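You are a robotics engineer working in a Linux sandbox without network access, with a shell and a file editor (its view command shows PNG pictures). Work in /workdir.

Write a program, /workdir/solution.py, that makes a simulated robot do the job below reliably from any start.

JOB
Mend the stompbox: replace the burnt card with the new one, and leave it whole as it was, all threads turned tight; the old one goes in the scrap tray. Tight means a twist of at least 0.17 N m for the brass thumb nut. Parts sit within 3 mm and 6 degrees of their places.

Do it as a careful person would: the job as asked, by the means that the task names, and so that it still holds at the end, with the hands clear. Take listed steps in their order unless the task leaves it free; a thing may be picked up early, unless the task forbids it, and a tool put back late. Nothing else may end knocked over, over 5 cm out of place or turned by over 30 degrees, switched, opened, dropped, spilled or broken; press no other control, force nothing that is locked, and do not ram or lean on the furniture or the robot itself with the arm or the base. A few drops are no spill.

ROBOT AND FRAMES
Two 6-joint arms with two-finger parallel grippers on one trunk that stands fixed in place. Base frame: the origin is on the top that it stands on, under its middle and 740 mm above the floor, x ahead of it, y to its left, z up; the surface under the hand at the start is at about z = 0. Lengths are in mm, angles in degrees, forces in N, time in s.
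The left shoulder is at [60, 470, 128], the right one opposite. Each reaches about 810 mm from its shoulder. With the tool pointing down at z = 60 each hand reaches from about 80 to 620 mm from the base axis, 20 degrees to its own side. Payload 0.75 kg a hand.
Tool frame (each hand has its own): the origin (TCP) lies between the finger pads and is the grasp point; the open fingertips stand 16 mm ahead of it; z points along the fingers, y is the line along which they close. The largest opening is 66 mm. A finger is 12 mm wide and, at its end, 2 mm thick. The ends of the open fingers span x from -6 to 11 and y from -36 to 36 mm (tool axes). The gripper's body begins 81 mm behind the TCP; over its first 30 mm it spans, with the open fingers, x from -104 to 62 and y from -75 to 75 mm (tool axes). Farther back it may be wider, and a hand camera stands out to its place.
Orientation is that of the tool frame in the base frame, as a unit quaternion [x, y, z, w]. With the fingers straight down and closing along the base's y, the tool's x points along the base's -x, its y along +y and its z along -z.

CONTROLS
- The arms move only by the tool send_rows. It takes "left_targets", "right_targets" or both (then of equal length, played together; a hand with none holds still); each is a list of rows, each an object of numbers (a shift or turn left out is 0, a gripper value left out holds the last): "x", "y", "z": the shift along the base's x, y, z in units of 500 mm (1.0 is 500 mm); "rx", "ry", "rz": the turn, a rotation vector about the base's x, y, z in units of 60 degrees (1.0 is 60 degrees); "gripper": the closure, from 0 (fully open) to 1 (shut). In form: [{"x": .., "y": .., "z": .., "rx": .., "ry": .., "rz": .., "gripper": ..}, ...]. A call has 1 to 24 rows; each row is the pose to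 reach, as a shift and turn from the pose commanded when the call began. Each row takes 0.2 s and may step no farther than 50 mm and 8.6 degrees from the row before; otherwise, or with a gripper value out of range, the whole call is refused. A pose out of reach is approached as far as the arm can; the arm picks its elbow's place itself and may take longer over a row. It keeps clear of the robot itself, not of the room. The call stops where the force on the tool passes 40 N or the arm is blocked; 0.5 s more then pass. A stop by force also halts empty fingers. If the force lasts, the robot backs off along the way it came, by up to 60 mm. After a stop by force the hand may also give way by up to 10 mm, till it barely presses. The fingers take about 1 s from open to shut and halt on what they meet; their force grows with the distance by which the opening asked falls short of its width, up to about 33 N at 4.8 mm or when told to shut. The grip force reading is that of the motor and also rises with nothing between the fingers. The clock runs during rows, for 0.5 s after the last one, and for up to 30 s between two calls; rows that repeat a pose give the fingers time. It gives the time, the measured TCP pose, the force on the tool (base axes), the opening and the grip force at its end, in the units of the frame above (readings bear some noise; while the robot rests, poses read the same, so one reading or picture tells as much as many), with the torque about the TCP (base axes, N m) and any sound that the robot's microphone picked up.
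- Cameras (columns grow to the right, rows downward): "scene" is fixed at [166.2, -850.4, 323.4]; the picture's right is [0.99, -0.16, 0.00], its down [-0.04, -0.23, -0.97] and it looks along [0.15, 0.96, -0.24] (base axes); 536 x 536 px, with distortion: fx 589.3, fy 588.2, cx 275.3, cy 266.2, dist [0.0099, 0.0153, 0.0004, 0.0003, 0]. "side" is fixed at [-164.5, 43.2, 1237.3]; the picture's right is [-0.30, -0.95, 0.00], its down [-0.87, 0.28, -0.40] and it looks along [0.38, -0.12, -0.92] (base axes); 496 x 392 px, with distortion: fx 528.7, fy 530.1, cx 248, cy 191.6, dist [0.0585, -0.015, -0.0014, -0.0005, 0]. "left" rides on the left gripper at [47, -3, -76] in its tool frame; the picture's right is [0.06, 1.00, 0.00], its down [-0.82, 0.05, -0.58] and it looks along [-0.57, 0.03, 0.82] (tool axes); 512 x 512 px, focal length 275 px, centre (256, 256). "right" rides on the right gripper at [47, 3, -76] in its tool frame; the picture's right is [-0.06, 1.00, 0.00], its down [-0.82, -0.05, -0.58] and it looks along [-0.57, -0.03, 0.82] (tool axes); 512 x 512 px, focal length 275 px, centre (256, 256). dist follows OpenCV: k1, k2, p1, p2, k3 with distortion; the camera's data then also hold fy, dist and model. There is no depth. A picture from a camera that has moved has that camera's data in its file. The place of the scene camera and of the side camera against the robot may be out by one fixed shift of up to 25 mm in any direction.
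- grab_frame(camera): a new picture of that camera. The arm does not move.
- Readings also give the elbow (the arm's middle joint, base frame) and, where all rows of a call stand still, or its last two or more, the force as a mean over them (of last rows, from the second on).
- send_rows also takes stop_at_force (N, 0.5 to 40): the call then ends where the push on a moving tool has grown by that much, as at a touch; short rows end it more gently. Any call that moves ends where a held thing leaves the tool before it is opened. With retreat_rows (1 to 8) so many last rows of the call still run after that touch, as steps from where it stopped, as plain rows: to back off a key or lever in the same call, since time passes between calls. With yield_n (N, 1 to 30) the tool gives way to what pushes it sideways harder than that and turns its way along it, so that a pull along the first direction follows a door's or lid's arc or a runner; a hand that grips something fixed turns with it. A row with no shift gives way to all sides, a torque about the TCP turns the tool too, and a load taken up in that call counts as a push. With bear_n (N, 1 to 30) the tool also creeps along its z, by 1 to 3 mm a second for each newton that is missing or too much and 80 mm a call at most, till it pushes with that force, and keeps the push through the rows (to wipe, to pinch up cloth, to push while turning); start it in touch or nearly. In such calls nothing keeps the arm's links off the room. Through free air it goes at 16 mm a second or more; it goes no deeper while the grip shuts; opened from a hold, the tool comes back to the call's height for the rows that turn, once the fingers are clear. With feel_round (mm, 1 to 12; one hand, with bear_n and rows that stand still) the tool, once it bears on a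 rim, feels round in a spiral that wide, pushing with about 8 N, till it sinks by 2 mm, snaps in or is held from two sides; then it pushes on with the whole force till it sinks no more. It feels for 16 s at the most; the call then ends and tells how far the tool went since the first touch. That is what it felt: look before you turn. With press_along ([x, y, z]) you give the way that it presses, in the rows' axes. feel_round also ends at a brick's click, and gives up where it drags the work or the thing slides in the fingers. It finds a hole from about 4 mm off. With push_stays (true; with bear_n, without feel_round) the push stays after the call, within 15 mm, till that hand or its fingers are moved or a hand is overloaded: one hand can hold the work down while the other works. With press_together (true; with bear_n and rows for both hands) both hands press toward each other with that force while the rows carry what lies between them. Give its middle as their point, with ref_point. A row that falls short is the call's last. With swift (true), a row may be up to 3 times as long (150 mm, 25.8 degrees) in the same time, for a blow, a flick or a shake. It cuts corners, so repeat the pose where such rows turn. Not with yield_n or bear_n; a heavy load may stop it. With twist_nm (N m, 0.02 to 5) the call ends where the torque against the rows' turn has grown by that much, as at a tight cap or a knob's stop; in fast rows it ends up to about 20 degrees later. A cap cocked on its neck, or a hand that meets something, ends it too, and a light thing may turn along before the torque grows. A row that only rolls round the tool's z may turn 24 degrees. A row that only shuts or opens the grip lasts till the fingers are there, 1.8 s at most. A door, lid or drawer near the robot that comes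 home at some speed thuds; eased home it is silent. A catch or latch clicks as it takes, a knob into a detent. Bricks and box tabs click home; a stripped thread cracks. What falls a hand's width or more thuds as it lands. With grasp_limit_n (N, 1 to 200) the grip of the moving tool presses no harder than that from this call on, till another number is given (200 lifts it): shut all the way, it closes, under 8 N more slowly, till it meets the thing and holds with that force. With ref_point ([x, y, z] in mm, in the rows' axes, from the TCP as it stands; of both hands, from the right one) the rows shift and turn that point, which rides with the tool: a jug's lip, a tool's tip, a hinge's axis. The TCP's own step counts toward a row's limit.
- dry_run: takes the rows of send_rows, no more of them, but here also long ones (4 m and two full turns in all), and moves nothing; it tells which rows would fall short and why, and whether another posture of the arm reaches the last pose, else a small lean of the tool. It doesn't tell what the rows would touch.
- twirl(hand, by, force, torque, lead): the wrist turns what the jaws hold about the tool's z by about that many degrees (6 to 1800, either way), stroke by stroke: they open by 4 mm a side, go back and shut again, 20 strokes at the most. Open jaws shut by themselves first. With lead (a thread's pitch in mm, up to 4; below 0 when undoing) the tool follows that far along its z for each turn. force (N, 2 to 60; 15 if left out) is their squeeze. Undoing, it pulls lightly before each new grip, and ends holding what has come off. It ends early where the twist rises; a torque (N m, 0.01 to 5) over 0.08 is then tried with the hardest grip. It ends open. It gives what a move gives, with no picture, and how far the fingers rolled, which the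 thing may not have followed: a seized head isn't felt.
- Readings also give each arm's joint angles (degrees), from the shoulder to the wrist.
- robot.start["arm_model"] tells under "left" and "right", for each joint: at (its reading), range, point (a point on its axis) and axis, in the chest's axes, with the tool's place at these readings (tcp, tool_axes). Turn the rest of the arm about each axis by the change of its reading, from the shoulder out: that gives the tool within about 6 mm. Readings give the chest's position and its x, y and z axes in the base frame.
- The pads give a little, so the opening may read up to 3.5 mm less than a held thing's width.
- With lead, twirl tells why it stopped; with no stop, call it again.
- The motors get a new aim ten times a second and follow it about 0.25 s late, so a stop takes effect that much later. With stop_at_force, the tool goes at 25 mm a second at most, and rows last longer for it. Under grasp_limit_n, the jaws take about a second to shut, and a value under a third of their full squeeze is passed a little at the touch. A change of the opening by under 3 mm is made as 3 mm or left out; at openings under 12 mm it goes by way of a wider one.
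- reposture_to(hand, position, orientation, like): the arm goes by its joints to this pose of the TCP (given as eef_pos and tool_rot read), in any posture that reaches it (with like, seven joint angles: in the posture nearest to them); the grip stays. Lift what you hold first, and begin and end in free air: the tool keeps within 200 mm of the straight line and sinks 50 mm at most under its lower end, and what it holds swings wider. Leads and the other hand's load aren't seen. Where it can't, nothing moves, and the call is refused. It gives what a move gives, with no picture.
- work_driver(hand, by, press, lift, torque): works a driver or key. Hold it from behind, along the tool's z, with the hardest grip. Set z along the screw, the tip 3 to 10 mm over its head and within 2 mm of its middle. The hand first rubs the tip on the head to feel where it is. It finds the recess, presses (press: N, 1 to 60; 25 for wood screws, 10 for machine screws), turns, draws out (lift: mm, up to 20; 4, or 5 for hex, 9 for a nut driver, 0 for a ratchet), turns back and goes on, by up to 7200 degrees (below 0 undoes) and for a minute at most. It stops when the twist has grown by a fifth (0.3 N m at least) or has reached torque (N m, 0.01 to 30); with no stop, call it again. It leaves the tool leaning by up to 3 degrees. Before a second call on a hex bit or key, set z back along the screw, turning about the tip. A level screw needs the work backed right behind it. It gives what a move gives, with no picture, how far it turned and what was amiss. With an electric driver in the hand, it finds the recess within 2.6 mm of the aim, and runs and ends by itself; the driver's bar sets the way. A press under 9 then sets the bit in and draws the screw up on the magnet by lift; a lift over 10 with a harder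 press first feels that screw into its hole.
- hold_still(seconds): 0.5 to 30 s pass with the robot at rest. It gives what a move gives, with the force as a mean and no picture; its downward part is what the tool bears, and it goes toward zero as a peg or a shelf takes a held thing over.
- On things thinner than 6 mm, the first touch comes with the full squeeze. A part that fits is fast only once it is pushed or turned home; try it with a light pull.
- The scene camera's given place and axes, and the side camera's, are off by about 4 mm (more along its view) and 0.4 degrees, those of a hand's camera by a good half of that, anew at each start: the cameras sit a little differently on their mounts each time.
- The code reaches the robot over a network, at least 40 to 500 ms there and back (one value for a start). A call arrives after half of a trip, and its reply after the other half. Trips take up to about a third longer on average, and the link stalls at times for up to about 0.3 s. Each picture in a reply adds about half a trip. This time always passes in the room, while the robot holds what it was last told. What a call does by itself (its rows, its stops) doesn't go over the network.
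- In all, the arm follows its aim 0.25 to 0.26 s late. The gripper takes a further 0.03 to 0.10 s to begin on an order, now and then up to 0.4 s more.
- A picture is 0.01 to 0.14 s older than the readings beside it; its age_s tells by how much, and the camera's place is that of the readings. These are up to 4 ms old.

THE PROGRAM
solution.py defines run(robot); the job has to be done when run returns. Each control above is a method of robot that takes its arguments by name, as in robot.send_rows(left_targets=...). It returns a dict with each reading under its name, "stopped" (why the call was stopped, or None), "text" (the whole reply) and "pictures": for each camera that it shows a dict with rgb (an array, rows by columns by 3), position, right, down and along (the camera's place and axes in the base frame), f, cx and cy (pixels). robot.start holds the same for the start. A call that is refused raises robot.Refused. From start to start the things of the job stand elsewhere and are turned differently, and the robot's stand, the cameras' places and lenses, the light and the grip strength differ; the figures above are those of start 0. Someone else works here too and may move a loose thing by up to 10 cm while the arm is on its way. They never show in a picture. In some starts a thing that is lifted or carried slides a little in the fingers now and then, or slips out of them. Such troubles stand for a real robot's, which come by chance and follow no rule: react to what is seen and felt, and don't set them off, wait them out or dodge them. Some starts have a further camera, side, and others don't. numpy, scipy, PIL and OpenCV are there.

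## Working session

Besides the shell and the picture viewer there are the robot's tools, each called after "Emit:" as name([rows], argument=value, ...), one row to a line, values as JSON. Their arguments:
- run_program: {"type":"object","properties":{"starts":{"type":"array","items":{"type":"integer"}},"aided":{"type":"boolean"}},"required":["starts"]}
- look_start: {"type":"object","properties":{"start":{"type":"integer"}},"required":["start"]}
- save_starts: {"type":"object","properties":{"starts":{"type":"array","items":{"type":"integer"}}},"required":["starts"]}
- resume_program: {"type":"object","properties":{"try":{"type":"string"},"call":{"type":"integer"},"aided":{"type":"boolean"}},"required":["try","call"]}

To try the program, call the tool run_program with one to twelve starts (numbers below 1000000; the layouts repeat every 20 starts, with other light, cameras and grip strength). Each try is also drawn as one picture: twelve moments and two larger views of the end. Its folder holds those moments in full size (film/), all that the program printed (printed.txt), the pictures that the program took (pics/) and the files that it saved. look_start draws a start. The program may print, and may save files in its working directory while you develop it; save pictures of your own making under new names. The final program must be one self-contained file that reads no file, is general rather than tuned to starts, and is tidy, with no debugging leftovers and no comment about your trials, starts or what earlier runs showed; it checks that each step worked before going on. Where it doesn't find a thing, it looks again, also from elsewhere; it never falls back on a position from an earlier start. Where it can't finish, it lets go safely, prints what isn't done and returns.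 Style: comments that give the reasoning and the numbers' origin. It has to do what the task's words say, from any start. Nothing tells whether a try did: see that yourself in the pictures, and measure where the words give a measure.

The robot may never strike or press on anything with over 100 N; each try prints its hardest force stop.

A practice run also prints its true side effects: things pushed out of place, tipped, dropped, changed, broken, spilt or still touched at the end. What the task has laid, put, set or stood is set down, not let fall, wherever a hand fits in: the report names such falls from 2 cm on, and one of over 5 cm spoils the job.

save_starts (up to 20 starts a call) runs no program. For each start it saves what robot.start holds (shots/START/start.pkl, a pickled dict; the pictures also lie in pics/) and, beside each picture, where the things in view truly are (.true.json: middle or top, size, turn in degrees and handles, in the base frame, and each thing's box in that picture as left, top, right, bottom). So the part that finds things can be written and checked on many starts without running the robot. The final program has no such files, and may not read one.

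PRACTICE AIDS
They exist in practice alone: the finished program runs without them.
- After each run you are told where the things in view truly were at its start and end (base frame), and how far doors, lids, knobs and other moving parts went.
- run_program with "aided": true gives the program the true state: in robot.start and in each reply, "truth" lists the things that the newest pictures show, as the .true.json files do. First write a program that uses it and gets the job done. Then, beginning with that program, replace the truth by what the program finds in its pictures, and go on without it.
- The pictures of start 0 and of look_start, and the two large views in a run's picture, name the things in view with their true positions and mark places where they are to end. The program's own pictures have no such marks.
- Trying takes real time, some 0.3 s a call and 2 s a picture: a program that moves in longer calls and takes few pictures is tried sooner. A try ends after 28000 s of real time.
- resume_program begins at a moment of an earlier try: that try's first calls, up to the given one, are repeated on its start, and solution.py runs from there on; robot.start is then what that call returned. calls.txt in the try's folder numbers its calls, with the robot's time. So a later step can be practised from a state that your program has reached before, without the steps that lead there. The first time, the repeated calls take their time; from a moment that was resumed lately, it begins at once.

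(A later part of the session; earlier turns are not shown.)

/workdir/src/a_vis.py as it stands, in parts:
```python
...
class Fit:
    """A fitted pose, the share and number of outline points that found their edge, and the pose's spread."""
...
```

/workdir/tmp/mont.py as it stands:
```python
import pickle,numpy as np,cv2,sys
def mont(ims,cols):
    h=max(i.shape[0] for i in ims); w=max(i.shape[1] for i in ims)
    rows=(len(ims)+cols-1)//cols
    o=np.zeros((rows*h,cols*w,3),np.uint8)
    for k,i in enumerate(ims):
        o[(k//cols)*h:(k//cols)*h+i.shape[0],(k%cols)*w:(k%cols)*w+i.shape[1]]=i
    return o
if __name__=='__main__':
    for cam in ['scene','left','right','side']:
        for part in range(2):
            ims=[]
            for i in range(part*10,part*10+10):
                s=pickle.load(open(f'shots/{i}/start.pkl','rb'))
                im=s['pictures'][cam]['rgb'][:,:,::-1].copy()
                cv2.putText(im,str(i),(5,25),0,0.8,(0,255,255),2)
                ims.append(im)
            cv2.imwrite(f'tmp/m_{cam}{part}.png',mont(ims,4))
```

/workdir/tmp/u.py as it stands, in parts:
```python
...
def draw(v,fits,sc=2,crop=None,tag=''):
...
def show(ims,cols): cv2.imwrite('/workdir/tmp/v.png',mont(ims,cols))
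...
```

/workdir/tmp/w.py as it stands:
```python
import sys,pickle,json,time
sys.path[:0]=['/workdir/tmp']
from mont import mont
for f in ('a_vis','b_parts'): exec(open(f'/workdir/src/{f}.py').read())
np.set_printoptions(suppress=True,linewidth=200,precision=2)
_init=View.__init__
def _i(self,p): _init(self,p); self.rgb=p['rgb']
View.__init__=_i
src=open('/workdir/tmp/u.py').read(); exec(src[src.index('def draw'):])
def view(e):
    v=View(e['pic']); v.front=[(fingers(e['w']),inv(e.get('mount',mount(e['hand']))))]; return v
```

Emit:
run_program(starts=[0,1,2,3,4,5,6,7,8,10,11,12], aided=true)

```text
start 0: the program ran to its end; ended at 1053 s after 649 calls; force stops 0; side effects: pd nut1 is still touched; picture: runs/030_start0/film.png
truly, at the start (base frame, mm): stompbox middle [238.0, -70.0, 29.0], turned -42.0 degrees; stompbox cover middle [260.0, -45.0, 28.0], turned -42.0 degrees; new card middle [344.0, 157.0, 22.0], turned -94.0 degrees; brass thumb nut middle [219.0, -8.0, 55.0], turned -42.0 degrees; brass thumb nut middle [302.0, -83.0, 55.0], turned -42.0 degrees; scrap tray top [361.0, -273.0, 4.0], turned -73.0 degrees; spares board middle [332.0, 158.0, 8.0], turned -94.0 degrees; scrap tray middle [361.0, -273.0, 13.0], turned -73.0 degrees; stompbox leaflet middle [633.0, -27.0, 133.0], turned -85.0 degrees; blue synth plug middle [320.0, -506.0, 7.0], turned -90.0 degrees; blue synth plug middle [320.0, -531.0, 7.0], turned -90.0 degrees; blue synth lead middle [436.0, -518.0, 2.0]; green synth plug middle [320.0, -552.0, 7.0], turned -90.0 degrees; green synth plug middle [320.0, -577.0, 7.0], turned -90.0 degrees; green synth lead middle [436.0, -564.0, 2.0]; red synth plug middle [320.0, 405.0, 7.0], turned -90.0 degrees
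truly, at the end (base frame, mm): stompbox middle [238.0, -72.0, 29.0], turned -39.0 degrees; stompbox cover middle [259.0, -45.0, 28.0], turned -39.0 degrees; new card middle [259.0, -46.0, 22.0], turned -39.0 degrees; brass thumb nut middle [215.0, -11.0, 55.0], turned -44.0 degrees; brass thumb nut middle [301.0, -79.0, 66.0], turned -21.0 degrees; burnt card middle [366.0, -270.0, 17.0], turned -78.0 degrees; scrap tray top [361.0, -273.0, 4.0], turned -73.0 degrees; scrap tray middle [361.0, -273.0, 13.0], turned -73.0 degrees; red synth plug middle [320.0, 405.0, 7.0], turned -90.0 degrees; spares board middle [332.0, 158.0, 8.0], turned -94.0 degrees; red synth plug middle [320.0, 430.0, 7.0], turned -90.0 degrees; yellow synth plug middle [320.0, 452.0, 7.0], turned -90.0 degrees; yellow synth plug middle [320.0, 476.0, 7.0], turned -90.0 degrees; purple synth plug middle [320.0, 498.0, 7.0], turned -90.0 degrees; purple synth plug middle [320.0, 522.0, 7.0], turned -90.0 degrees; red synth lead middle [436.0, 418.0, 2.0]
Traceback (most recent call last):
  File "solution.py", line 1149, in run
    try: _run(ROBOT[0])
         ~~~~^^^^^^^^^^
  File "solution.py", line 1106, in run
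    Job(robot).run()
    ~~~~~~~~~~~~~~^^
  File "solution.py", line 1099, in run
    self.do_up_nut(nut, seat)
    ~~~~~~~~~~~~~~^^^^^^^^^^^
  File "solution.py", line 1042, in do_up_nut
    self.insert(hand, seat, 10, 0.6)
    ~~~~~~~~~~~^^^^^^^^^^^^^^^^^^^^^
  File "solution.py", line 1004, in insert
    raise Stuck(f"the {hand.part.name} won't go into its place")
<run_path>.Stuck: the thumb nut won't go into its place

start 1: the program ran to its end; ended at 268 s after 119 calls; force stops 0; side effects: none; picture: runs/030_start1/film.png
truly, at the start (base frame, mm): stompbox middle [396.0, 21.0, 29.0], turned -98.0 degrees; stompbox cover middle [428.0, 16.0, 28.0], turned -98.0 degrees; new card middle [353.0, 229.0, 22.0], turned -91.0 degrees; brass thumb nut middle [436.0, 72.0, 55.0], turned -98.0 degrees; brass thumb nut middle [421.0, -39.0, 55.0], turned -98.0 degrees; scrap tray top [348.0, -203.0, 4.0], turned -80.0 degrees; spares board middle [341.0, 229.0, 8.0], turned -91.0 degrees; scrap tray middle [348.0, -203.0, 13.0], turned -80.0 degrees; stompbox leaflet middle [616.0, 0.0, 133.0], turned -80.0 degrees; red synth plug middle [320.0, 455.0, 7.0], turned -90.0 degrees; red synth lead middle [436.0, 468.0, 2.0]; red synth plug middle [320.0, 480.0, 7.0], turned -90.0 degrees; yellow synth plug middle [320.0, 502.0, 7.0], turned -90.0 degrees; yellow synth lead middle [436.0, 514.0, 2.0]; blue synth plug middle [320.0, -456.0, 7.0], turned -90.0 degrees; yellow synth plug middle [320.0, 526.0, 7.0], turned -90.0 degrees
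truly, at the end (base frame, mm): stompbox middle [396.0, 19.0, 29.0], turned -98.0 degrees; stompbox cover middle [429.0, 14.0, 28.0], turned -98.0 degrees; new card middle [353.0, 229.0, 22.0], turned -91.0 degrees; brass thumb nut middle [260.0, 44.0, 9.0], turned 34.0 degrees; brass thumb nut middle [383.0, -29.0, 40.0], turned 38.0 degrees; scrap tray top [348.0, -203.0, 4.0], turned -80.0 degrees; scrap tray middle [348.0, -203.0, 13.0], turned -80.0 degrees; stompbox leaflet middle [616.0, 0.0, 133.0], turned -80.0 degrees; spares board middle [341.0, 229.0, 8.0], turned -91.0 degrees; red synth plug middle [320.0, 455.0, 7.0], turned -90.0 degrees; red synth plug middle [320.0, 480.0, 7.0], turned -90.0 degrees; yellow synth plug middle [320.0, 502.0, 7.0], turned -90.0 degrees; yellow synth plug middle [320.0, 526.0, 7.0], turned -90.0 degrees; purple synth plug middle [320.0, 548.0, 7.0], turned -90.0 degrees; purple synth plug middle [320.0, 572.0, 7.0], turned -90.0 degrees; red synth lead middle [436.0, 468.0, 2.0]
pose(yaw=yaw_of(hand.grip @ pose(turn=(0, 180, 0)))) @ DOWN)
    ~~~~~~~~~~~~~^^^^^^^^^^^^^^^^^^^^^^^^^^^^^^^^^^^^^^^^^^^^^^^^^^^^^^^^^^^^^^^^^^^^^^^^^^^^^^^^^^^^^^^^^^^^^^^
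  File "solution.py", line 932, in set_down
    hand.travel(raised(place, 35) @ inv(hand.grip))
    ~~~~~~~~~~~^^^^^^^^^^^^^^^^^^^^^^^^^^^^^^^^^^^^
  File "solution.py", line 672, in travel
    self.go(lifted(T), opening=opening)
    ~~~~~~~^^^^^^^^^^^^^^^^^^^^^^^^^^^^
  File "solution.py", line 656, in go
    raise Stuck(f'the {self.side} arm was stopped on its way')
<run_path>.Stuck: the right arm was stopped on its way

start 2: the program ran to its end; ended at 39 s after 20 calls; force stops 0; side effects: none; picture: runs/030_start2/film.png
truly, at the start (base frame, mm): stompbox middle [190.0, -7.0, 29.0], turned -94.0 degrees; stompbox cover middle [223.0, -9.0, 28.0], turned -94.0 degrees; new card middle [308.0, 237.0, 22.0], turned -54.0 degrees; brass thumb nut middle [227.0, 47.0, 55.0], turned -94.0 degrees; brass thumb nut middle [219.0, -65.0, 55.0], turned -94.0 degrees; scrap tray top [313.0, -199.0, 4.0], turned -74.0 degrees; scrap tray middle [313.0, -199.0, 13.0], turned -74.0 degrees; spares board middle [298.0, 230.0, 8.0], turned -54.0 degrees; stompbox leaflet middle [591.0, -22.0, 133.0], turned -87.0 degrees; blue synth plug middle [270.0, -456.0, 7.0], turned -90.0 degrees; red synth plug middle [270.0, 455.0, 7.0], turned -90.0 degrees; blue synth lead middle [386.0, -468.0, 2.0]; red synth lead middle [386.0, 468.0, 2.0]; blue synth plug middle [270.0, -481.0, 7.0], turned -90.0 degrees; red synth plug middle [270.0, 480.0, 7.0], turned -90.0 degrees; green synth plug middle [270.0, -502.0, 7.0], turned -90.0 degrees
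truly, at the end (base frame, mm): stompbox middle [190.0, -7.0, 29.0], turned -94.0 degrees; stompbox cover middle [223.0, -9.0, 28.0], turned -94.0 degrees; new card middle [308.0, 237.0, 22.0], turned -54.0 degrees; brass thumb nut middle [227.0, 47.0, 55.0], turned -94.0 degrees; brass thumb nut middle [219.0, -65.0, 55.0], turned -94.0 degrees; scrap tray top [313.0, -199.0, 4.0], turned -74.0 degrees; spares board middle [298.0, 230.0, 8.0], turned -54.0 degrees; red synth plug middle [270.0, 455.0, 7.0], turned -90.0 degrees; red synth plug middle [270.0, 480.0, 7.0], turned -90.0 degrees; scrap tray middle [313.0, -199.0, 13.0], turned -74.0 degrees; yellow synth plug middle [270.0, 502.0, 7.0], turned -90.0 degrees; yellow synth plug middle [270.0, 526.0, 7.0], turned -90.0 degrees; purple synth plug middle [270.0, 548.0, 7.0], turned -90.0 degrees; red synth lead middle [386.0, 468.0, 2.0]; blue synth plug middle [270.0, -456.0, 7.0], turned -90.0 degrees; blue synth plug middle [270.0, -481.0, 7.0], turned -90.0 degrees
Traceback (most recent call last):
  File "solution.py", line 1149, in run
    try: _run(ROBOT[0])
         ~~~~^^^^^^^^^^
  File "solution.py", line 1106, in run
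    Job(robot).run()
    ~~~~~~~~~~~~~~^^
  File "solution.py", line 1083, in run
    self.survey(self.box, [left, right])
    ~~~~~~~~~~~^^^^^^^^^^^^^^^^^^^^^^^^^
  File "solution.py", line 845, in survey
    raise Stuck(f'the {thing.name} is nowhere in sight')
<run_path>.Stuck: the stompbox is nowhere in sight

start 3: the program ran to its end; ended at 881 s after 437 calls; force stops 6, the hardest at 41 N; side effects: pd card is still touched; picture: runs/030_start3/film.png
truly, at the start (base frame, mm): stompbox middle [282.0, 59.0, 29.0], turned -70.0 degrees; stompbox cover middle [313.0, 71.0, 28.0], turned -70.0 degrees; new card middle [246.0, 276.0, 22.0], turned -76.0 degrees; brass thumb nut middle [294.0, 123.0, 55.0], turned -70.0 degrees; brass thumb nut middle [332.0, 18.0, 55.0], turned -70.0 degrees; scrap tray top [261.0, -188.0, 4.0], turned -68.0 degrees; stompbox leaflet middle [533.0, 42.0, 133.0], turned -93.0 degrees; scrap tray middle [261.0, -188.0, 13.0], turned -68.0 degrees; spares board middle [235.0, 273.0, 8.0], turned -76.0 degrees; red synth plug middle [220.0, 506.0, 7.0], turned -90.0 degrees; red synth lead middle [336.0, 518.0, 2.0]; blue synth lead middle [336.0, -418.0, 2.0]; blue synth plug middle [220.0, -406.0, 7.0], turned -90.0 degrees; red synth plug middle [220.0, 530.0, 7.0], turned -90.0 degrees
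truly, at the end (base frame, mm): stompbox middle [272.0, 56.0, 29.0], turned -68.0 degrees; stompbox cover middle [180.0, 1.0, 19.0], turned -69.0 degrees; new card middle [300.0, 69.0, 28.0], turned -67.0 degrees; brass thumb nut middle [120.0, 182.0, 9.0], turned 75.0 degrees; brass thumb nut middle [89.0, 264.0, 9.0], turned 75.0 degrees; burnt card middle [260.0, -187.0, 17.0], turned 114.0 degrees; scrap tray top [261.0, -188.0, 4.0], turned -68.0 degrees; blue synth plug middle [220.0, -406.0, 7.0], turned -90.0 degrees; spares board middle [235.0, 273.0, 8.0], turned -76.0 degrees; blue synth plug middle [220.0, -431.0, 7.0], turned -90.0 degrees; stompbox leaflet middle [533.0, 42.0, 133.0], turned -93.0 degrees; green synth plug middle [220.0, -452.0, 7.0], turned -90.0 degrees; green synth plug middle [220.0, -477.0, 7.0], turned -90.0 degrees; scrap tray middle [261.0, -188.0, 13.0], turned -68.0 degrees; blue synth lead middle [336.0, -418.0, 2.0]; white synth plug middle [220.0, -498.0, 7.0], turned -90.0 degrees
card
    self.insert(hand, SEAT, 7, 0.6)
    ~~~~~~~~~~~^^^^^^^^^^^^^^^^^^^^
  File "solution.py", line 1002, in insert
    if hand.align(self.box, raised(seat, 45), 1.5) and hand.seek(self.box, seat, rim, play):
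                                                       ~~~~~~~~~^^^^^^^^^^^^^^^^^^^^^^^^^^^
  File "solution.py", line 789, in seek
    self.go(raised(self.tool(), rim + 2 - at[2]))
    ~~~~~~~^^^^^^^^^^^^^^^^^^^^^^^^^^^^^^^^^^^^^^
  File "solution.py", line 656, in go
    raise Stuck(f'the {self.side} arm was stopped on its way')
<run_path>.Stuck: the left arm was stopped on its way

start 4: the program ran to its end; ended at 766 s after 406 calls; force stops 4, the hardest at 43 N; side effects: pd card is still touched; picture: runs/030_start4/film.png
truly, at the start (base frame, mm): stompbox middle [163.0, 19.0, 29.0], turned -55.0 degrees; stompbox cover middle [190.0, 37.0, 28.0], turned -55.0 degrees; new card middle [300.0, 208.0, 22.0], turned -97.0 degrees; brass thumb nut middle [158.0, 83.0, 55.0], turned -55.0 degrees; brass thumb nut middle [222.0, -9.0, 55.0], turned -55.0 degrees; scrap tray top [313.0, -190.0, 4.0], turned -86.0 degrees; spares board middle [288.0, 210.0, 8.0], turned -97.0 degrees; scrap tray middle [313.0, -190.0, 13.0], turned -86.0 degrees; stompbox leaflet middle [562.0, -13.0, 133.0], turned -78.0 degrees; red synth plug middle [270.0, 456.0, 7.0], turned -90.0 degrees; red synth lead middle [386.0, 468.0, 2.0]; red synth plug middle [270.0, 480.0, 7.0], turned -90.0 degrees; yellow synth plug middle [270.0, 502.0, 7.0], turned -90.0 degrees; yellow synth lead middle [386.0, 515.0, 2.0]; yellow synth plug middle [270.0, 527.0, 7.0], turned -90.0 degrees; purple synth plug middle [270.0, 548.0, 7.0], turned -90.0 degrees
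truly, at the end (base frame, mm): stompbox middle [162.0, 21.0, 29.0], turned -54.0 degrees; stompbox cover middle [61.0, 259.0, 19.0], turned 28.0 degrees; new card middle [188.0, 40.0, 28.0], turned -54.0 degrees; brass thumb nut middle [131.0, 179.0, 9.0], turned 99.0 degrees; brass thumb nut middle [169.0, -147.0, 9.0], turned -45.0 degrees; burnt card middle [320.0, -176.0, 17.0], turned -87.0 degrees; scrap tray top [313.0, -190.0, 4.0], turned -86.0 degrees; spares board middle [288.0, 210.0, 8.0], turned -97.0 degrees; blue synth plug middle [270.0, -455.0, 7.0], turned -90.0 degrees; blue synth plug middle [270.0, -481.0, 7.0], turned -90.0 degrees; scrap tray middle [313.0, -190.0, 13.0], turned -86.0 degrees; green synth plug middle [270.0, -501.0, 7.0], turned -90.0 degrees; green synth plug middle [270.0, -527.0, 7.0], turned -90.0 degrees; white synth plug middle [270.0, -547.0, 7.0], turned -90.0 degrees; blue synth lead middle [386.0, -468.0, 2.0]; white synth plug middle [270.0, -573.0, 7.0], turned -90.0 degrees
card
    self.insert(hand, SEAT, 7, 0.6)
    ~~~~~~~~~~~^^^^^^^^^^^^^^^^^^^^
  File "solution.py", line 1002, in insert
    if hand.align(self.box, raised(seat, 45), 1.5) and hand.seek(self.box, seat, rim, play):
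                                                       ~~~~~~~~~^^^^^^^^^^^^^^^^^^^^^^^^^^^
  File "solution.py", line 789, in seek
    self.go(raised(self.tool(), rim + 2 - at[2]))
    ~~~~~~~^^^^^^^^^^^^^^^^^^^^^^^^^^^^^^^^^^^^^^
  File "solution.py", line 656, in go
    raise Stuck(f'the {self.side} arm was stopped on its way')
<run_path>.Stuck: the left arm was stopped on its way

start 5: the program ran to its end; ended at 1065 s after 525 calls; force stops 0; side effects: pd card is still touched; picture: runs/030_start5/film.png
truly, at the start (base frame, mm): stompbox middle [205.0, 20.0, 29.0], turned -148.0 degrees; stompbox cover middle [223.0, -8.0, 28.0], turned -148.0 degrees; new card middle [355.0, 235.0, 22.0], turned -96.0 degrees; brass thumb nut middle [270.0, 22.0, 55.0], turned -148.0 degrees; brass thumb nut middle [176.0, -38.0, 55.0], turned -148.0 degrees; scrap tray top [345.0, -234.0, 4.0], turned -94.0 degrees; spares board middle [343.0, 236.0, 8.0], turned -96.0 degrees; scrap tray middle [345.0, -234.0, 13.0], turned -94.0 degrees; stompbox leaflet middle [618.0, 18.0, 133.0], turned -79.0 degrees; blue synth plug middle [320.0, -456.0, 7.0], turned -90.0 degrees; red synth plug middle [320.0, 455.0, 7.0], turned -90.0 degrees; blue synth plug middle [320.0, -481.0, 7.0], turned -90.0 degrees; blue synth lead middle [436.0, -468.0, 2.0]; red synth plug middle [320.0, 480.0, 7.0], turned -90.0 degrees; red synth lead middle [436.0, 468.0, 2.0]; green synth plug middle [320.0, -502.0, 7.0], turned -90.0 degrees
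truly, at the end (base frame, mm): stompbox middle [330.0, 142.0, 34.0], turned 14.0 degrees; stompbox cover middle [86.0, 220.0, 19.0], turned -147.0 degrees; new card middle [322.0, 171.0, 39.0], turned 14.0 degrees; brass thumb nut middle [155.0, 149.0, 9.0], turned -2.0 degrees; brass thumb nut middle [235.0, -121.0, 9.0], turned -141.0 degrees; burnt card middle [353.0, -232.0, 17.0], turned -95.0 degrees; scrap tray top [345.0, -234.0, 4.0], turned -94.0 degrees; spares board middle [344.0, 248.0, 8.0], turned -98.0 degrees; blue synth plug middle [320.0, -456.0, 7.0], turned -90.0 degrees; scrap tray middle [345.0, -234.0, 13.0], turned -94.0 degrees; blue synth plug middle [320.0, -481.0, 7.0], turned -90.0 degrees; green synth plug middle [320.0, -502.0, 7.0], turned -90.0 degrees; green synth plug middle [320.0, -527.0, 7.0], turned -90.0 degrees; white synth plug middle [320.0, -548.0, 7.0], turned -90.0 degrees; red synth lead middle [436.0, 468.0, 2.0]; stompbox leaflet middle [618.0, 18.0, 133.0], turned -79.0 degrees
Traceback (most recent call last):
  File "solution.py", line 1149, in run
    try: _run(ROBOT[0])
         ~~~~^^^^^^^^^^
  File "solution.py", line 1106, in run
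    Job(robot).run()
    ~~~~~~~~~~~~~~^^
  File "solution.py", line 1094, in run
    self.fit_card()
    ~~~~~~~~~~~~~^^
  File "solution.py", line 1011, in fit_card
    self.insert(hand, SEAT, 7, 0.6)
    ~~~~~~~~~~~^^^^^^^^^^^^^^^^^^^^
  File "solution.py", line 1004, in insert
    raise Stuck(f"the {hand.part.name} won't go into its place")
<run_path>.Stuck: the new card won't go into its place

start 6: the program ran to its end; ended at 962 s after 539 calls; force stops 1, the hardest at 40 N; side effects: pd card is still touched; picture: runs/030_start6/film.png
truly, at the start (base frame, mm): stompbox middle [356.0, -21.0, 29.0], turned -66.0 degrees; stompbox cover middle [386.0, -8.0, 28.0], turned -66.0 degrees; new card middle [309.0, 230.0, 22.0], turned -79.0 degrees; brass thumb nut middle [363.0, 43.0, 55.0], turned -66.0 degrees; brass thumb nut middle [409.0, -59.0, 55.0], turned -66.0 degrees; scrap tray top [290.0, -231.0, 4.0], turned -121.0 degrees; spares board middle [297.0, 228.0, 8.0], turned -79.0 degrees; scrap tray middle [290.0, -231.0, 13.0], turned -121.0 degrees; stompbox leaflet middle [575.0, 3.0, 133.0], turned -92.0 degrees; blue synth plug middle [270.0, -456.0, 7.0], turned -90.0 degrees; blue synth lead middle [386.0, -468.0, 2.0]; blue synth plug middle [270.0, -481.0, 7.0], turned -90.0 degrees; red synth plug middle [270.0, 455.0, 7.0], turned -90.0 degrees; red synth lead middle [386.0, 468.0, 2.0]; green synth plug middle [270.0, -502.0, 7.0], turned -90.0 degrees; red synth plug middle [270.0, 480.0, 7.0], turned -90.0 degrees
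truly, at the end (base frame, mm): stompbox middle [344.0, -26.0, 29.0], turned -60.0 degrees; stompbox cover middle [104.0, -199.0, 19.0], turned -67.0 degrees; new card middle [371.0, -9.0, 28.0], turned -59.0 degrees; brass thumb nut middle [214.0, 72.0, 9.0], turned 72.0 degrees; brass thumb nut middle [225.0, -77.0, 9.0], turned -25.0 degrees; burnt card middle [298.0, -235.0, 17.0], turned 58.0 degrees; scrap tray top [290.0, -231.0, 4.0], turned -121.0 degrees; stompbox leaflet middle [575.0, 3.0, 133.0], turned -92.0 degrees; scrap tray middle [290.0, -231.0, 13.0], turned -121.0 degrees; blue synth plug middle [270.0, -456.0, 7.0], turned -90.0 degrees; spares board middle [297.0, 228.0, 8.0], turned -79.0 degrees; blue synth plug middle [270.0, -481.0, 7.0], turned -90.0 degrees; green synth plug middle [270.0, -502.0, 7.0], turned -90.0 degrees; green synth plug middle [270.0, -527.0, 7.0], turned -90.0 degrees; white synth plug middle [270.0, -548.0, 7.0], turned -90.0 degrees; blue synth lead middle [386.0, -468.0, 2.0]
Traceback (most recent call last):
  File "solution.py", line 1149, in run
    try: _run(ROBOT[0])
         ~~~~^^^^^^^^^^
  File "solution.py", line 1106, in run
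    Job(robot).run()
    ~~~~~~~~~~~~~~^^
  File "solution.py", line 1094, in run
    self.fit_card()
    ~~~~~~~~~~~~~^^
  File "solution.py", line 1011, in fit_card
    self.insert(hand, SEAT, 7, 0.6)
    ~~~~~~~~~~~^^^^^^^^^^^^^^^^^^^^
  File "solution.py", line 1004, in insert
    raise Stuck(f"the {hand.part.name} won't go into its place")
<run_path>.Stuck: the new card won't go into its place

start 7: the program ran to its end; ended at 1518 s after 827 calls; force stops 0; side effects: none; picture: runs/030_start7/film.png
truly, at the start (base frame, mm): stompbox middle [179.0, 66.0, 29.0], turned -59.0 degrees; stompbox cover middle [207.0, 83.0, 28.0], turned -59.0 degrees; new card middle [263.0, 258.0, 22.0], turned -85.0 degrees; brass thumb nut middle [178.0, 131.0, 55.0], turned -59.0 degrees; brass thumb nut middle [236.0, 35.0, 55.0], turned -59.0 degrees; scrap tray top [242.0, -181.0, 4.0], turned -57.0 degrees; stompbox leaflet middle [521.0, 31.0, 133.0], turned -94.0 degrees; spares board middle [251.0, 257.0, 8.0], turned -85.0 degrees; scrap tray middle [242.0, -181.0, 13.0], turned -57.0 degrees; red synth lead middle [336.0, 518.0, 2.0]; red synth plug middle [220.0, 506.0, 7.0], turned -90.0 degrees; red synth plug middle [220.0, 530.0, 7.0], turned -90.0 degrees; yellow synth plug middle [220.0, 552.0, 7.0], turned -90.0 degrees; yellow synth lead middle [336.0, 564.0, 2.0]; yellow synth plug middle [220.0, 577.0, 7.0], turned -90.0 degrees; blue synth lead middle [336.0, -418.0, 2.0]
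truly, at the end (base frame, mm): stompbox middle [183.0, 60.0, 29.0], turned -55.0 degrees; stompbox cover middle [212.0, 78.0, 28.0], turned -55.0 degrees; new card middle [210.0, 79.0, 22.0], turned -55.0 degrees; brass thumb nut middle [179.0, 125.0, 55.0], turned 77.0 degrees; brass thumb nut middle [242.0, 33.0, 55.0], turned 88.0 degrees; burnt card middle [246.0, -184.0, 17.0], turned 124.0 degrees; scrap tray top [242.0, -181.0, 4.0], turned -57.0 degrees; blue synth plug middle [220.0, -406.0, 7.0], turned -90.0 degrees; spares board middle [251.0, 257.0, 8.0], turned -85.0 degrees; blue synth plug middle [220.0, -431.0, 7.0], turned -90.0 degrees; green synth plug middle [220.0, -452.0, 7.0], turned -90.0 degrees; scrap tray middle [242.0, -181.0, 13.0], turned -57.0 degrees; green synth plug middle [220.0, -477.0, 7.0], turned -90.0 degrees; red synth plug middle [220.0, 506.0, 7.0], turned -90.0 degrees; white synth plug middle [220.0, -498.0, 7.0], turned -90.0 degrees; blue synth lead middle [336.0, -418.0, 2.0]

start 8: the program ran to its end; ended at 215 s after 85 calls; force stops 0; side effects: none; picture: runs/030_start8/film.png
truly, at the start (base frame, mm): stompbox middle [344.0, 72.0, 29.0], turned -139.0 degrees; stompbox cover middle [366.0, 47.0, 28.0], turned -139.0 degrees; new card middle [303.0, 274.0, 22.0], turned -109.0 degrees; brass thumb nut middle [408.0, 84.0, 55.0], turned -139.0 degrees; brass thumb nut middle [323.0, 10.0, 55.0], turned -139.0 degrees; scrap tray top [292.0, -156.0, 4.0], turned -80.0 degrees; scrap tray middle [292.0, -156.0, 13.0], turned -80.0 degrees; spares board middle [292.0, 278.0, 8.0], turned -109.0 degrees; stompbox leaflet middle [573.0, 29.0, 133.0], turned -91.0 degrees; red synth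 plug middle [270.0, 505.0, 7.0], turned -90.0 degrees; blue synth plug middle [270.0, -406.0, 7.0], turned -90.0 degrees; red synth plug middle [270.0, 530.0, 7.0], turned -90.0 degrees; blue synth plug middle [270.0, -431.0, 7.0], turned -90.0 degrees; red synth lead middle [386.0, 518.0, 2.0]; blue synth lead middle [386.0, -418.0, 2.0]
truly, at the end (base frame, mm): stompbox middle [344.0, 73.0, 29.0], turned -139.0 degrees; stompbox cover middle [366.0, 48.0, 28.0], turned -139.0 degrees; new card middle [303.0, 274.0, 22.0], turned -109.0 degrees; brass thumb nut middle [223.0, 153.0, 9.0], turned -15.0 degrees; brass thumb nut middle [324.0, 11.0, 61.0], turned 106.0 degrees; scrap tray top [292.0, -156.0, 4.0], turned -80.0 degrees; scrap tray middle [292.0, -156.0, 13.0], turned -80.0 degrees; blue synth plug middle [270.0, -406.0, 7.0], turned -90.0 degrees; blue synth plug middle [270.0, -431.0, 7.0], turned -90.0 degrees; stompbox leaflet middle [573.0, 29.0, 133.0], turned -91.0 degrees; green synth plug middle [270.0, -452.0, 7.0], turned -90.0 degrees; green synth plug middle [270.0, -477.0, 7.0], turned -90.0 degrees; white synth plug middle [270.0, -498.0, 7.0], turned -90.0 degrees; spares board middle [292.0, 278.0, 8.0], turned -109.0 degrees; white synth plug middle [270.0, -523.0, 7.0], turned -90.0 degrees; blue synth lead middle [386.0, -418.0, 2.0]
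Traceback (most recent call last):
  File "solution.py", line 1149, in run
    try: _run(ROBOT[0])
         ~~~~^^^^^^^^^^
  File "solution.py", line 1106, in run
    Job(robot).run()
    ~~~~~~~~~~~~~~^^
  File "solution.py", line 1088, in run
    self.undo_nut(nut)
    ~~~~~~~~~~~~~^^^^^
  File "solution.py", line 955, in undo_nut
    hand.go(raised(hand.tool(), 20), step=5)
    ~~~~~~~^^^^^^^^^^^^^^^^^^^^^^^^^^^^^^^^^
  File "solution.py", line 656, in go
    raise Stuck(f'the {self.side} arm was stopped on its way')
<run_path>.Stuck: the left arm was stopped on its way

start 10: the program ran to its end; ended at 364 s after 188 calls; force stops 0; side effects: none; picture: runs/030_start10/film.png
truly, at the start (base frame, mm): stompbox middle [217.0, -1.0, 29.0], turned -97.0 degrees; stompbox cover middle [250.0, -5.0, 28.0], turned -97.0 degrees; new card middle [308.0, 236.0, 22.0], turned -102.0 degrees; brass thumb nut middle [257.0, 50.0, 55.0], turned -97.0 degrees; brass thumb nut middle [242.0, -61.0, 55.0], turned -97.0 degrees; scrap tray top [292.0, -204.0, 4.0], turned -74.0 degrees; scrap tray middle [292.0, -204.0, 13.0], turned -74.0 degrees; spares board middle [296.0, 239.0, 8.0], turned -102.0 degrees; stompbox leaflet middle [573.0, 27.0, 133.0], turned -96.0 degrees; blue synth plug middle [270.0, -456.0, 7.0], turned -90.0 degrees; blue synth lead middle [386.0, -468.0, 2.0]; blue synth plug middle [270.0, -481.0, 7.0], turned -90.0 degrees; red synth plug middle [270.0, 455.0, 7.0], turned -90.0 degrees; red synth lead middle [386.0, 468.0, 2.0]; green synth plug middle [270.0, -502.0, 7.0], turned -90.0 degrees; red synth plug middle [270.0, 480.0, 7.0], turned -90.0 degrees
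truly, at the end (base frame, mm): stompbox middle [217.0, -1.0, 29.0], turned -97.0 degrees; stompbox cover middle [65.0, -231.0, 19.0], turned -51.0 degrees; new card middle [308.0, 236.0, 22.0], turned -102.0 degrees; brass thumb nut middle [143.0, 153.0, 9.0], turned 40.0 degrees; brass thumb nut middle [144.0, -163.0, 9.0], turned -70.0 degrees; burnt card middle [249.0, -5.0, 22.0], turned -97.0 degrees; scrap tray top [292.0, -204.0, 4.0], turned -74.0 degrees; scrap tray middle [292.0, -204.0, 13.0], turned -74.0 degrees; spares board middle [296.0, 239.0, 8.0], turned -102.0 degrees; red synth plug middle [270.0, 455.0, 7.0], turned -90.0 degrees; red synth plug middle [270.0, 480.0, 7.0], turned -90.0 degrees; yellow synth plug middle [270.0, 502.0, 7.0], turned -90.0 degrees; yellow synth plug middle [270.0, 526.0, 7.0], turned -90.0 degrees; purple synth plug middle [270.0, 548.0, 7.0], turned -90.0 degrees; red synth lead middle [386.0, 468.0, 2.0]; stompbox leaflet middle [573.0, 27.0, 133.0], turned -96.0 degrees
py", line 1149, in run
    try: _run(ROBOT[0])
         ~~~~^^^^^^^^^^
  File "solution.py", line 1106, in run
    Job(robot).run()
    ~~~~~~~~~~~~~~^^
  File "solution.py", line 1092, in run
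    self.scrap_card()
    ~~~~~~~~~~~~~~~^^
  File "solution.py", line 973, in scrap_card
    self.reach_for(hand, self.box, SEAT @ tool, opening=32, hover=44)
    ~~~~~~~~~~~~~~^^^^^^^^^^^^^^^^^^^^^^^^^^^^^^^^^^^^^^^^^^^^^^^^^^^
  File "solution.py", line 870, in reach_for
    raise Stuck(f"the hand can't be lined up with the {thing.name}")
<run_path>.Stuck: the hand can't be lined up with the stompbox

start 11: the program ran to its end; ended at 322 s after 141 calls; force stops 0; side effects: none; picture: runs/030_start11/film.png
truly, at the start (base frame, mm): stompbox middle [340.0, -27.0, 29.0], turned -66.0 degrees; stompbox cover middle [370.0, -14.0, 28.0], turned -66.0 degrees; new card middle [305.0, 166.0, 22.0], turned -115.0 degrees; brass thumb nut middle [347.0, 37.0, 55.0], turned -66.0 degrees; brass thumb nut middle [393.0, -65.0, 55.0], turned -66.0 degrees; scrap tray top [312.0, -237.0, 4.0], turned -96.0 degrees; spares board middle [294.0, 171.0, 8.0], turned -115.0 degrees; scrap tray middle [312.0, -237.0, 13.0], turned -96.0 degrees; stompbox leaflet middle [590.0, -42.0, 133.0], turned -84.0 degrees; red synth plug middle [270.0, 405.0, 7.0], turned -90.0 degrees; red synth lead middle [386.0, 418.0, 2.0]; blue synth plug middle [270.0, -506.0, 7.0], turned -90.0 degrees; yellow synth lead middle [386.0, 464.0, 2.0]; blue synth plug middle [270.0, -531.0, 7.0], turned -90.0 degrees; blue synth lead middle [386.0, -518.0, 2.0]; green synth plug middle [270.0, -552.0, 7.0], turned -90.0 degrees
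truly, at the end (base frame, mm): stompbox middle [340.0, -27.0, 29.0], turned -66.0 degrees; stompbox cover middle [304.0, -60.0, 45.0], turned -66.0 degrees; new card middle [305.0, 166.0, 22.0], turned -115.0 degrees; brass thumb nut middle [142.0, 170.0, 9.0], turned 73.0 degrees; brass thumb nut middle [213.0, -69.0, 9.0], turned -38.0 degrees; burnt card middle [370.0, -14.0, 22.0], turned -66.0 degrees; scrap tray top [312.0, -237.0, 4.0], turned -96.0 degrees; scrap tray middle [312.0, -237.0, 13.0], turned -96.0 degrees; spares board middle [294.0, 171.0, 8.0], turned -115.0 degrees; stompbox leaflet middle [590.0, -42.0, 133.0], turned -84.0 degrees; blue synth plug middle [270.0, -506.0, 7.0], turned -90.0 degrees; blue synth plug middle [270.0, -531.0, 7.0], turned -90.0 degrees
y", line 1090, in run
    self.lift_cover()
    ~~~~~~~~~~~~~~~^^
  File "solution.py", line 968, in lift_cover
    self.set_down(hand, place)
    ~~~~~~~~~~~~~^^^^^^^^^^^^^
  File "solution.py", line 932, in set_down
    hand.travel(raised(place, 35) @ inv(hand.grip))
    ~~~~~~~~~~~^^^^^^^^^^^^^^^^^^^^^^^^^^^^^^^^^^^^
  File "solution.py", line 672, in travel
    self.go(lifted(T), opening=opening)
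    ~~~~~~~^^^^^^^^^^^^^^^^^^^^^^^^^^^^
  File "solution.py", line 656, in go
    raise Stuck(f'the {self.side} arm was stopped on its way')
<run_path>.Stuck: the right arm was stopped on its way

start 12: the program ran to its end; ended at 383 s after 202 calls; force stops 0; side effects: none; picture: runs/030_start12/film.png
truly, at the start (base frame, mm): stompbox middle [391.0, -18.0, 29.0], turned -97.0 degrees; stompbox cover middle [423.0, -22.0, 28.0], turned -97.0 degrees; new card middle [362.0, 165.0, 22.0], turned -96.0 degrees; brass thumb nut middle [430.0, 34.0, 55.0], turned -97.0 degrees; brass thumb nut middle [417.0, -77.0, 55.0], turned -97.0 degrees; scrap tray top [361.0, -231.0, 4.0], turned -107.0 degrees; scrap tray middle [361.0, -231.0, 13.0], turned -107.0 degrees; spares board middle [350.0, 166.0, 8.0], turned -96.0 degrees; stompbox leaflet middle [614.0, -67.0, 133.0], turned -93.0 degrees; red synth plug middle [320.0, 405.0, 7.0], turned -90.0 degrees; red synth plug middle [320.0, 430.0, 7.0], turned -90.0 degrees; red synth lead middle [436.0, 418.0, 2.0]; yellow synth plug middle [320.0, 452.0, 7.0], turned -90.0 degrees; blue synth plug middle [320.0, -506.0, 7.0], turned -90.0 degrees; yellow synth plug middle [320.0, 476.0, 7.0], turned -90.0 degrees; yellow synth lead middle [436.0, 464.0, 2.0]
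truly, at the end (base frame, mm): stompbox middle [391.0, -18.0, 29.0], turned -97.0 degrees; stompbox cover middle [191.0, -200.0, 19.0], turned -95.0 degrees; new card middle [362.0, 165.0, 22.0], turned -96.0 degrees; brass thumb nut middle [234.0, 40.0, 9.0], turned 40.0 degrees; brass thumb nut middle [242.0, -52.0, 9.0], turned -58.0 degrees; burnt card middle [424.0, -22.0, 22.0], turned -97.0 degrees; scrap tray top [361.0, -231.0, 4.0], turned -107.0 degrees; red synth plug middle [320.0, 405.0, 7.0], turned -90.0 degrees; red synth plug middle [320.0, 430.0, 7.0], turned -90.0 degrees; yellow synth plug middle [320.0, 452.0, 7.0], turned -90.0 degrees; yellow synth plug middle [320.0, 476.0, 7.0], turned -90.0 degrees; stompbox leaflet middle [614.0, -67.0, 133.0], turned -93.0 degrees; purple synth plug middle [320.0, 498.0, 7.0], turned -90.0 degrees; spares board middle [350.0, 166.0, 8.0], turned -96.0 degrees; purple synth plug middle [320.0, 522.0, 7.0], turned -90.0 degrees; scrap tray middle [361.0, -231.0, 13.0], turned -107.0 degrees
^^
  File "solution.py", line 1092, in run
    self.scrap_card()
    ~~~~~~~~~~~~~~~^^
  File "solution.py", line 973, in scrap_card
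    self.reach_for(hand, self.box, SEAT @ tool, opening=32, hover=44)
    ~~~~~~~~~~~~~~^^^^^^^^^^^^^^^^^^^^^^^^^^^^^^^^^^^^^^^^^^^^^^^^^^^
  File "solution.py", line 867, in reach_for
    self.approach(hand, thing, goal, opening, hover)
    ~~~~~~~~~~~~~^^^^^^^^^^^^^^^^^^^^^^^^^^^^^^^^^^^
  File "solution.py", line 862, in approach
    raise Stuck(f"the {thing.name} can't be made out from close by")
<run_path>.Stuck: the stompbox can't be made out from close by
```

```bash
cd /workdir; for s in 1 8 11; do echo "--- $s"; grep -v "lower\|stroke\|^  File\|^    [a-z~J]\|^left_\|^right_" runs/030_start$s/log.txt | cut -c1-200 | tail -9; python - <<E
import pickle
C=pickle.load(open('runs/030_start$s/calls.pkl','rb'))
print(C[-1][2]['stopped'],C[-1][2].get('heard'),[ (k,v) for k,v in C[-1][2].items() if 'grip_w' in k])
E
done
```

```text
--- 1
99    align [ 0.2   0.08 -0.97  0.05 -0.   -0.03]
116 hold thumb nut 23.2
117 free place thumb nut [250. -40.] -96.33151868710311 60.01479810530202
119 SHORT t: 268.2
119 Traceback (most recent call last):
         ~~~~^^^^^^^^^^
<run_path>.Stuck: the right arm was stopped on its way

119 ===== end cpu 8 t=268
stopped in row 10 (right hand): the held thing left the tool; the commanded pose is now the measured one None [('left_grip_width', 65.7), ('right_grip_width', 0.0)]
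--- 8
67    align [-0.74  0.29  0.17  0.14  0.12  0.01]
84 hold thumb nut 23.4
85 SHORT t: 214.5
righ {}
85 Traceback (most recent call last):
         ~~~~^^^^^^^^^^
<run_path>.Stuck: the left arm was stopped on its way

85 ===== end cpu 8 t=214
stopped in row 7 (left hand): the held thing left the tool; the commanded pose is now the measured one None [('left_grip_width', 0.0), ('right_grip_width', 66.0)]
--- 11
136 hold cover 51.5
138   #21 held cover 1.00 733 moved [-0.79  0.29 -0.32  0.02 -0.29  0.06] at [ 3.24 -0.1  38.19] sd [0.11 0.06 0.15 0.26 0.13 0.07]
138   #21 r saw stompbox 0.80 115 at [338.49 -27.88   2.54] -66.9 moved [ 0.33  0.8  -0.04 -0.04] lean [-1.95 -1.03] spare 40
141 SHORT t: 321.8
141 Traceback (most recent call last):
         ~~~~^^^^^^^^^^
<run_path>.Stuck: the right arm was stopped on its way

141 ===== end cpu 9 t=322
stopped in row 6 (right hand): the held thing left the tool; the commanded pose is now the measured one None [('left_grip_width', 66.0), ('right_grip_width', 0.0)]
```

```bash
cd /workdir; for s in 3 5; do echo "--- $s"; sed -n '/hold new card/,$p' runs/030_start$s/log.txt | grep -v "lower\|stroke\|^  File\|^    [a-z~J]\|^left_\|^right_" | cut -c1-170 | head -32; done
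```

```text
--- 3
247 hold new card 16.8
252   #41 held new card 0.84 271 moved [0.42 0.69 0.37 0.15 0.25 0.03] at [ 4.25 -2.09 29.88] sd [0.08 0.09 0.18 0.52 0.32 0.17]
252   #41 l saw stompbox 0.72 196 at [273.66  50.93  -0.68] -73.1 moved [  0.33 -11.91  -1.88  -2.08] lean [-0.85  0.63] spare 95
254   #42 held new card 0.81 262 moved [ 0.01  0.01 -0.01 -0.05 -0.01 -0.03] at [ 4.26 -2.08 29.87] sd [0.08 0.09 0.18 0.53 0.3  0.18]
254   #42 l saw stompbox 0.69 129 at [274.17  50.59   0.54] -71.6 moved [0.52 0.11 1.22 1.51] lean [-0.63  0.98] spare 103
254    align [ 1.11  2.73  2.28 -0.59  0.02  1.23]
258   #43 held new card 0.81 258 moved [-0.01  0.03  0.   -0.07 -0.    0.  ] at [ 4.25 -2.05 29.88] sd [0.08 0.1  0.18 0.53 0.32 0.18]
258   #43 l saw stompbox 0.80 162 at [269.65  50.08  -8.18] -72.8 moved [ 0.39 -4.93 -8.69 -1.25] lean [-0.06  0.94] spare 106
258    align [-4.05 -1.14 -8.04 -0.1   0.82 -1.27]
263   #44 held new card 0.79 255 moved [-0.02 -0.03  0.04  0.14 -0.    0.05] at [ 4.23 -2.09 29.91] sd [0.09 0.1  0.19 0.54 0.31 0.2 ]
263   #44 l saw stompbox 0.69 144 at [269.92  49.93  -8.02] -72.8 moved [ 0.33 -0.39  0.17 -0.01] lean [0.35 0.92] spare 108
263    align [ 0.9  -0.82  0.35 -0.27  0.09 -0.07]
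268    peck [0. 0.] [ 2.06 -0.14 14.12  0.14 -0.73  0.05]
274    peck [0. 0.] [ 2.18 -0.11 14.1   0.19 -0.98 -0.04]
280    peck [0. 0.] [ 2.21 -0.01 14.    0.19 -0.98 -0.04]
286    peck [0. 0.] [ 2.14 -0.08 13.98  0.3  -1.32 -0.05]
292    peck [0. 0.] [ 1.92 -0.02 13.86  0.43 -1.51 -0.05]
298    peck [0. 0.] [ 1.29  0.04 13.77  0.21 -1.39 -0.05]
304    peck [0. 0.] [-0.14  0.21 13.49  0.16 -1.14 -0.04]
310    peck [ 0.  -0.6] [-0.3   0.19 13.39  0.25 -1.07 -0.04]
316    peck [ 0.  -0.8] [-0.35  0.08 13.39  0.41 -1.09 -0.05]
322    peck [ 0.2 -0.8] [-0.46  0.03 13.29  0.25 -1.07 -0.04]
328 SHORT t: 681.4
328    peck [ 0.2 -0.8] [-0.86  0.03 13.3   0.28 -0.91 -0.04]
334    peck [ 0.2 -0.8] [-0.98 -0.35 13.2   0.28 -0.91 -0.04]
337   #45 held new card 0.83 278 moved [ 0.45 -0.01 -1.2   0.06  1.7   0.07] at [ 4.68 -2.09 28.71] sd [0.08 0.1  0.18 0.52 0.3  0.19]
337 NOT FOUND stompbox 45
341   #46 held new card 0.81 267 moved [-0.03 -0.    0.01  0.06  0.14 -0.04] at [ 4.65 -2.1  28.71] sd [0.08 0.1  0.18 0.53 0.27 0.19]
341   #46 l saw stompbox 0.97 273 at [276.67  55.8   -0.46] -69.3 moved [-3.55  7.86  7.56  3.5 ] lean [-0.53  0.77] spare 52
343   #47 held new card 0.85 279 moved [ 0.04  0.   -0.06 -0.08  0.    0.01] at [ 4.7  -2.09 28.66] sd [0.08 0.1  0.18 0.53 0.32 0.18]
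343   #47 l saw stompbox 0.86 166 at [273.06  56.1   -0.11] -70.3 moved [-1.77 -2.44  0.36 -0.95] lean [-0.54  0.67] spare 110
348   #48 held new card 0.83 276 moved [ 0.01 -0.01 -0.02 -0.01  0.01  0.  ] at [ 4.7  -2.1  28.64] sd [0.08 0.09 0.18 0.53 0.3  0.18]
--- 5
219 hold new card 16.8
224   #37 held new card 0.82 287 moved [ 0.26  0.1  -0.21  0.21  0.14  0.31] at [ 4.92 -2.1  28.6 ] sd [0.08 0.1  0.18 0.51 0.3  0.19]
224   #37 l saw stompbox 0.86 170 at [201.85  30.28  -0.51] -145.8 moved [-3.41  0.22  0.24  0.3 ] lean [4.32 0.53] spare 82
226   #38 held new card 0.83 293 moved [ 0.01 -0.07 -0.04  0.23  0.01 -0.04] at [ 4.93 -2.16 28.56] sd [0.08 0.09 0.19 0.48 0.33 0.2 ]
226   #38 l saw stompbox 0.85 176 at [201.62  31.2   -2.9 ] -146.8 moved [ 1.11 -1.39 -2.37 -1.05] lean [4.38 0.08] spare 88
226    align [-1.17 -0.11 -0.6  -0.13  0.14 -1.  ]
231    peck [0. 0.] [ 0.35  1.86 12.75  0.93 -0.2  -0.02]
237    peck [0. 0.] [ 0.24  1.34 12.65  0.93 -0.2  -0.13]
243    peck [0. 0.] [ 0.34  1.6  12.64  1.   -0.34 -0.14]
249    peck [0. 0.] [ 0.31  1.55 12.63  1.37 -0.33  0.07]
255    peck [0. 0.] [-0.14 -0.74 12.86  0.82 -0.17 -0.13]
261    peck [0.  0.2] [-0.08 -0.6  12.76  0.68 -0.24 -0.02]
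267    peck [0.  0.4] [-0.12 -0.41 12.67  0.6  -0.1  -0.01]
273    peck [0.  0.4] [ 0.14  0.1  12.26  0.68 -0.24 -0.02]
279    peck [-0.8  0.4] [-0.06  0.71 12.26  0.67 -0.24 -0.13]
285    peck [ 1.  -0.2] [-0.06  1.15 12.06  0.96 -0.09 -0.02]
291    peck [ 1.  -0.2] [ 0.09  1.25 11.96  0.82 -0.17 -0.02]
297    peck [ 1.  -0.2] [ 0.1   1.23 11.86  1.08 -0.12  0.08]
300   #39 held new card 0.73 258 moved [ 0.34 -0.36 -0.67  1.12  1.14  0.15] at [ 5.27 -2.52 27.89] sd [0.08 0.1  0.19 0.49 0.32 0.2 ]
300   #39 l saw stompbox 0.85 163 at [200.9   30.37  -2.11] -147.1 moved [ 1.02  0.03  0.79 -0.29] lean [ 4.29 -0.  ] spare 88
305   #40 held new card 0.83 292 moved [ 0.09 -0.05 -0.2   0.15  0.29 -0.01] at [ 5.35 -2.57 27.69] sd [0.09 0.1  0.2  0.48 0.32 0.2 ]
305   #40 l saw stompbox 0.78 123 at [200.94  30.83  -2.37] -146.9 moved [-0.47 -0.47 -0.26  0.21] lean [ 4.21 -0.09] spare 95
305    align [ 4.13 -6.36 21.68 -2.94 -0.84  0.11]
310   #41 held new card 0.80 284 moved [-0.01  0.05  0.01 -0.14  0.02 -0.  ] at [ 5.35 -2.52 27.7 ] sd [0.08 0.1  0.2  0.48 0.34 0.2 ]
310   #41 l saw stompbox 0.85 154 at [201.04  30.54  -2.52] -147.0 moved [-0.13  0.16 -0.15 -0.06] lean [ 4.08 -0.29] spare 95
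310    align [ 1.58 -3.75 14.57 -1.37 -0.5  -0.15]
315   #42 held new card 0.86 276 moved [-0.01  0.06  0.05 -0.18 -0.    0.01] at [ 5.33 -2.47 27.75] sd [0.08 0.1  0.2  0.48 0.34 0.2 ]
315   #42 l saw stompbox 0.81 132 at [201.34  30.28  -2.47] -146.9 moved [-0.22  0.29  0.05  0.09] lean [ 4.09 -0.31] spare 94
315    align [ 1.67 -4.21 10.16 -1.31 -0.32 -0.05]
320   #43 held new card 0.82 292 moved [ 0.02 -0.06 -0.19  0.15 -0.04  0.02] at [ 5.35 -2.52 27.56] sd [0.08 0.09 0.2  0.49 0.31 0.18]
320   #43 l saw stompbox 0.86 168 at [201.25  30.38  -2.92] -147.2 moved [ 0.05 -0.18 -0.45 -0.31] lean [ 3.92 -0.37] spare 92
320    align [ 0.43 -1.29  4.88 -0.62 -0.37 -0.25]
```

```bash
cd /workdir; for s in 10 12; do echo "--- $s"; sed -n '/cover off/,$p' runs/030_start$s/log.txt | grep -v "lower\|stroke\|^  File\|^    [a-z~J]\|^left_\|^right_" | cut -c1-150 | head -12; done; cd tmp; cat > vm.py <<'E'
import sys
from w import *
import glob
# vm.py "[(run,idx),...]" cols scale [crop] [nodots]
items=eval(sys.argv[1]); cols=int(sys.argv[2]); sc=float(sys.argv[3]); crop=eval(sys.argv[4]) if len(sys.argv)>4 else None
ims=[]; logs={}
for r,idx in items:
    log=pickle.load(open(sorted(glob.glob('/workdir/runs/'+r))[0]+'/log.pkl','rb'))
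    for i in ([idx] if isinstance(idx,int) else idx):
        e=log[i]; v=view(e); Fs=[]
        for name,T,share,dbg,prior in e['fits']:
            F=Fit(T)
            if dbg is not None and len(sys.argv)<6: F.dbg=dbg
            Fs.append(F)
        ims.append(draw(v,Fs,sc,crop,f"{r[-7:]} #{i%len(log)} "+' '.join('%.2f'%f[2] for f in e['fits'])))
show(ims,cols)
E
python vm.py "[('030_start2',[0,1,4]),('030_start10',[-3,-1]),('030_start12',[-1,-2]),('030_start3',43)]" 4 0.8
```

```text
--- 10
159 ===== cover off t=329
159 side grip right 0 0.17729014916836774
163   #25 r saw stompbox 0.73 358 at [213.59   4.02   0.49] -103.3 moved [ 0.07 -0.37 -0.68 -0.14] lean [-1.73  0.54] spare 79
166   #26 r saw stompbox 0.67 314 at [213.32   3.88   0.8 ] -103.4 moved [ 0.2  -0.28  0.3  -0.17] lean [-1.63  0.5 ] spare 84
166    align [ 0.4  -0.79 -0.5  -0.08  0.16 -0.35]
171 NOT FOUND stompbox 30
173   #28 r saw stompbox 0.74 360 at [213.43   3.91   0.66] -103.3 moved [-0.05  0.11 -0.14  0.11] lean [-1.77  0.55] spare 79
175   #29 r saw stompbox 0.65 328 at [213.36   3.89   0.93] -103.5 moved [ 0.02 -0.08  0.27 -0.15] lean [-1.67  0.52] spare 85
175    align [ 1.83 -0.61  0.36 -0.35 -0.11 -0.01]
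177   #30 r saw stompbox 0.70 330 at [213.39   4.02   0.8 ] -103.5 moved [-0.12  0.01 -0.13  0.01] lean [-1.63  0.52] spare 85
177    align [ 1.17  0.84  0.23  0.06  0.05 -0.09]
180 NOT FOUND stompbox 30
--- 12
171 ===== cover off t=323
171 side grip right 9 9.684456922283234
175 NOT FOUND stompbox 45
178   #30 r saw stompbox 0.93 447 at [387.06 -18.88   0.6 ] -94.0 moved [ 1.36 -3.79 -0.71  0.89] lean [-1.26  0.45] spare 9
181 NOT FOUND stompbox 45
184   #32 r saw stompbox 0.92 369 at [387.25 -18.97   0.29] -94.0 moved [ 0.06  0.17 -0.31  0.06] lean [-1.4   0.38] spare 8
187 NOT FOUND stompbox 45
190   #34 r saw stompbox 0.94 448 at [388.05 -18.18   0.57] -94.0 moved [-0.85  0.67  0.28 -0.03] lean [-1.36  0.48] spare 7
193 NOT FOUND stompbox 45
196   #36 r saw stompbox 0.92 406 at [387.32 -18.63   0.41] -94.1 moved [ 0.47 -0.67 -0.16 -0.07] lean [-1.33  0.34] spare 10
199 NOT FOUND stompbox 45
202   #38 r saw stompbox 0.93 450 at [387.45 -18.87   0.41] -94.0 moved [0.29 0.13 0.   0.04] lean [-1.38  0.34] spare 8
```

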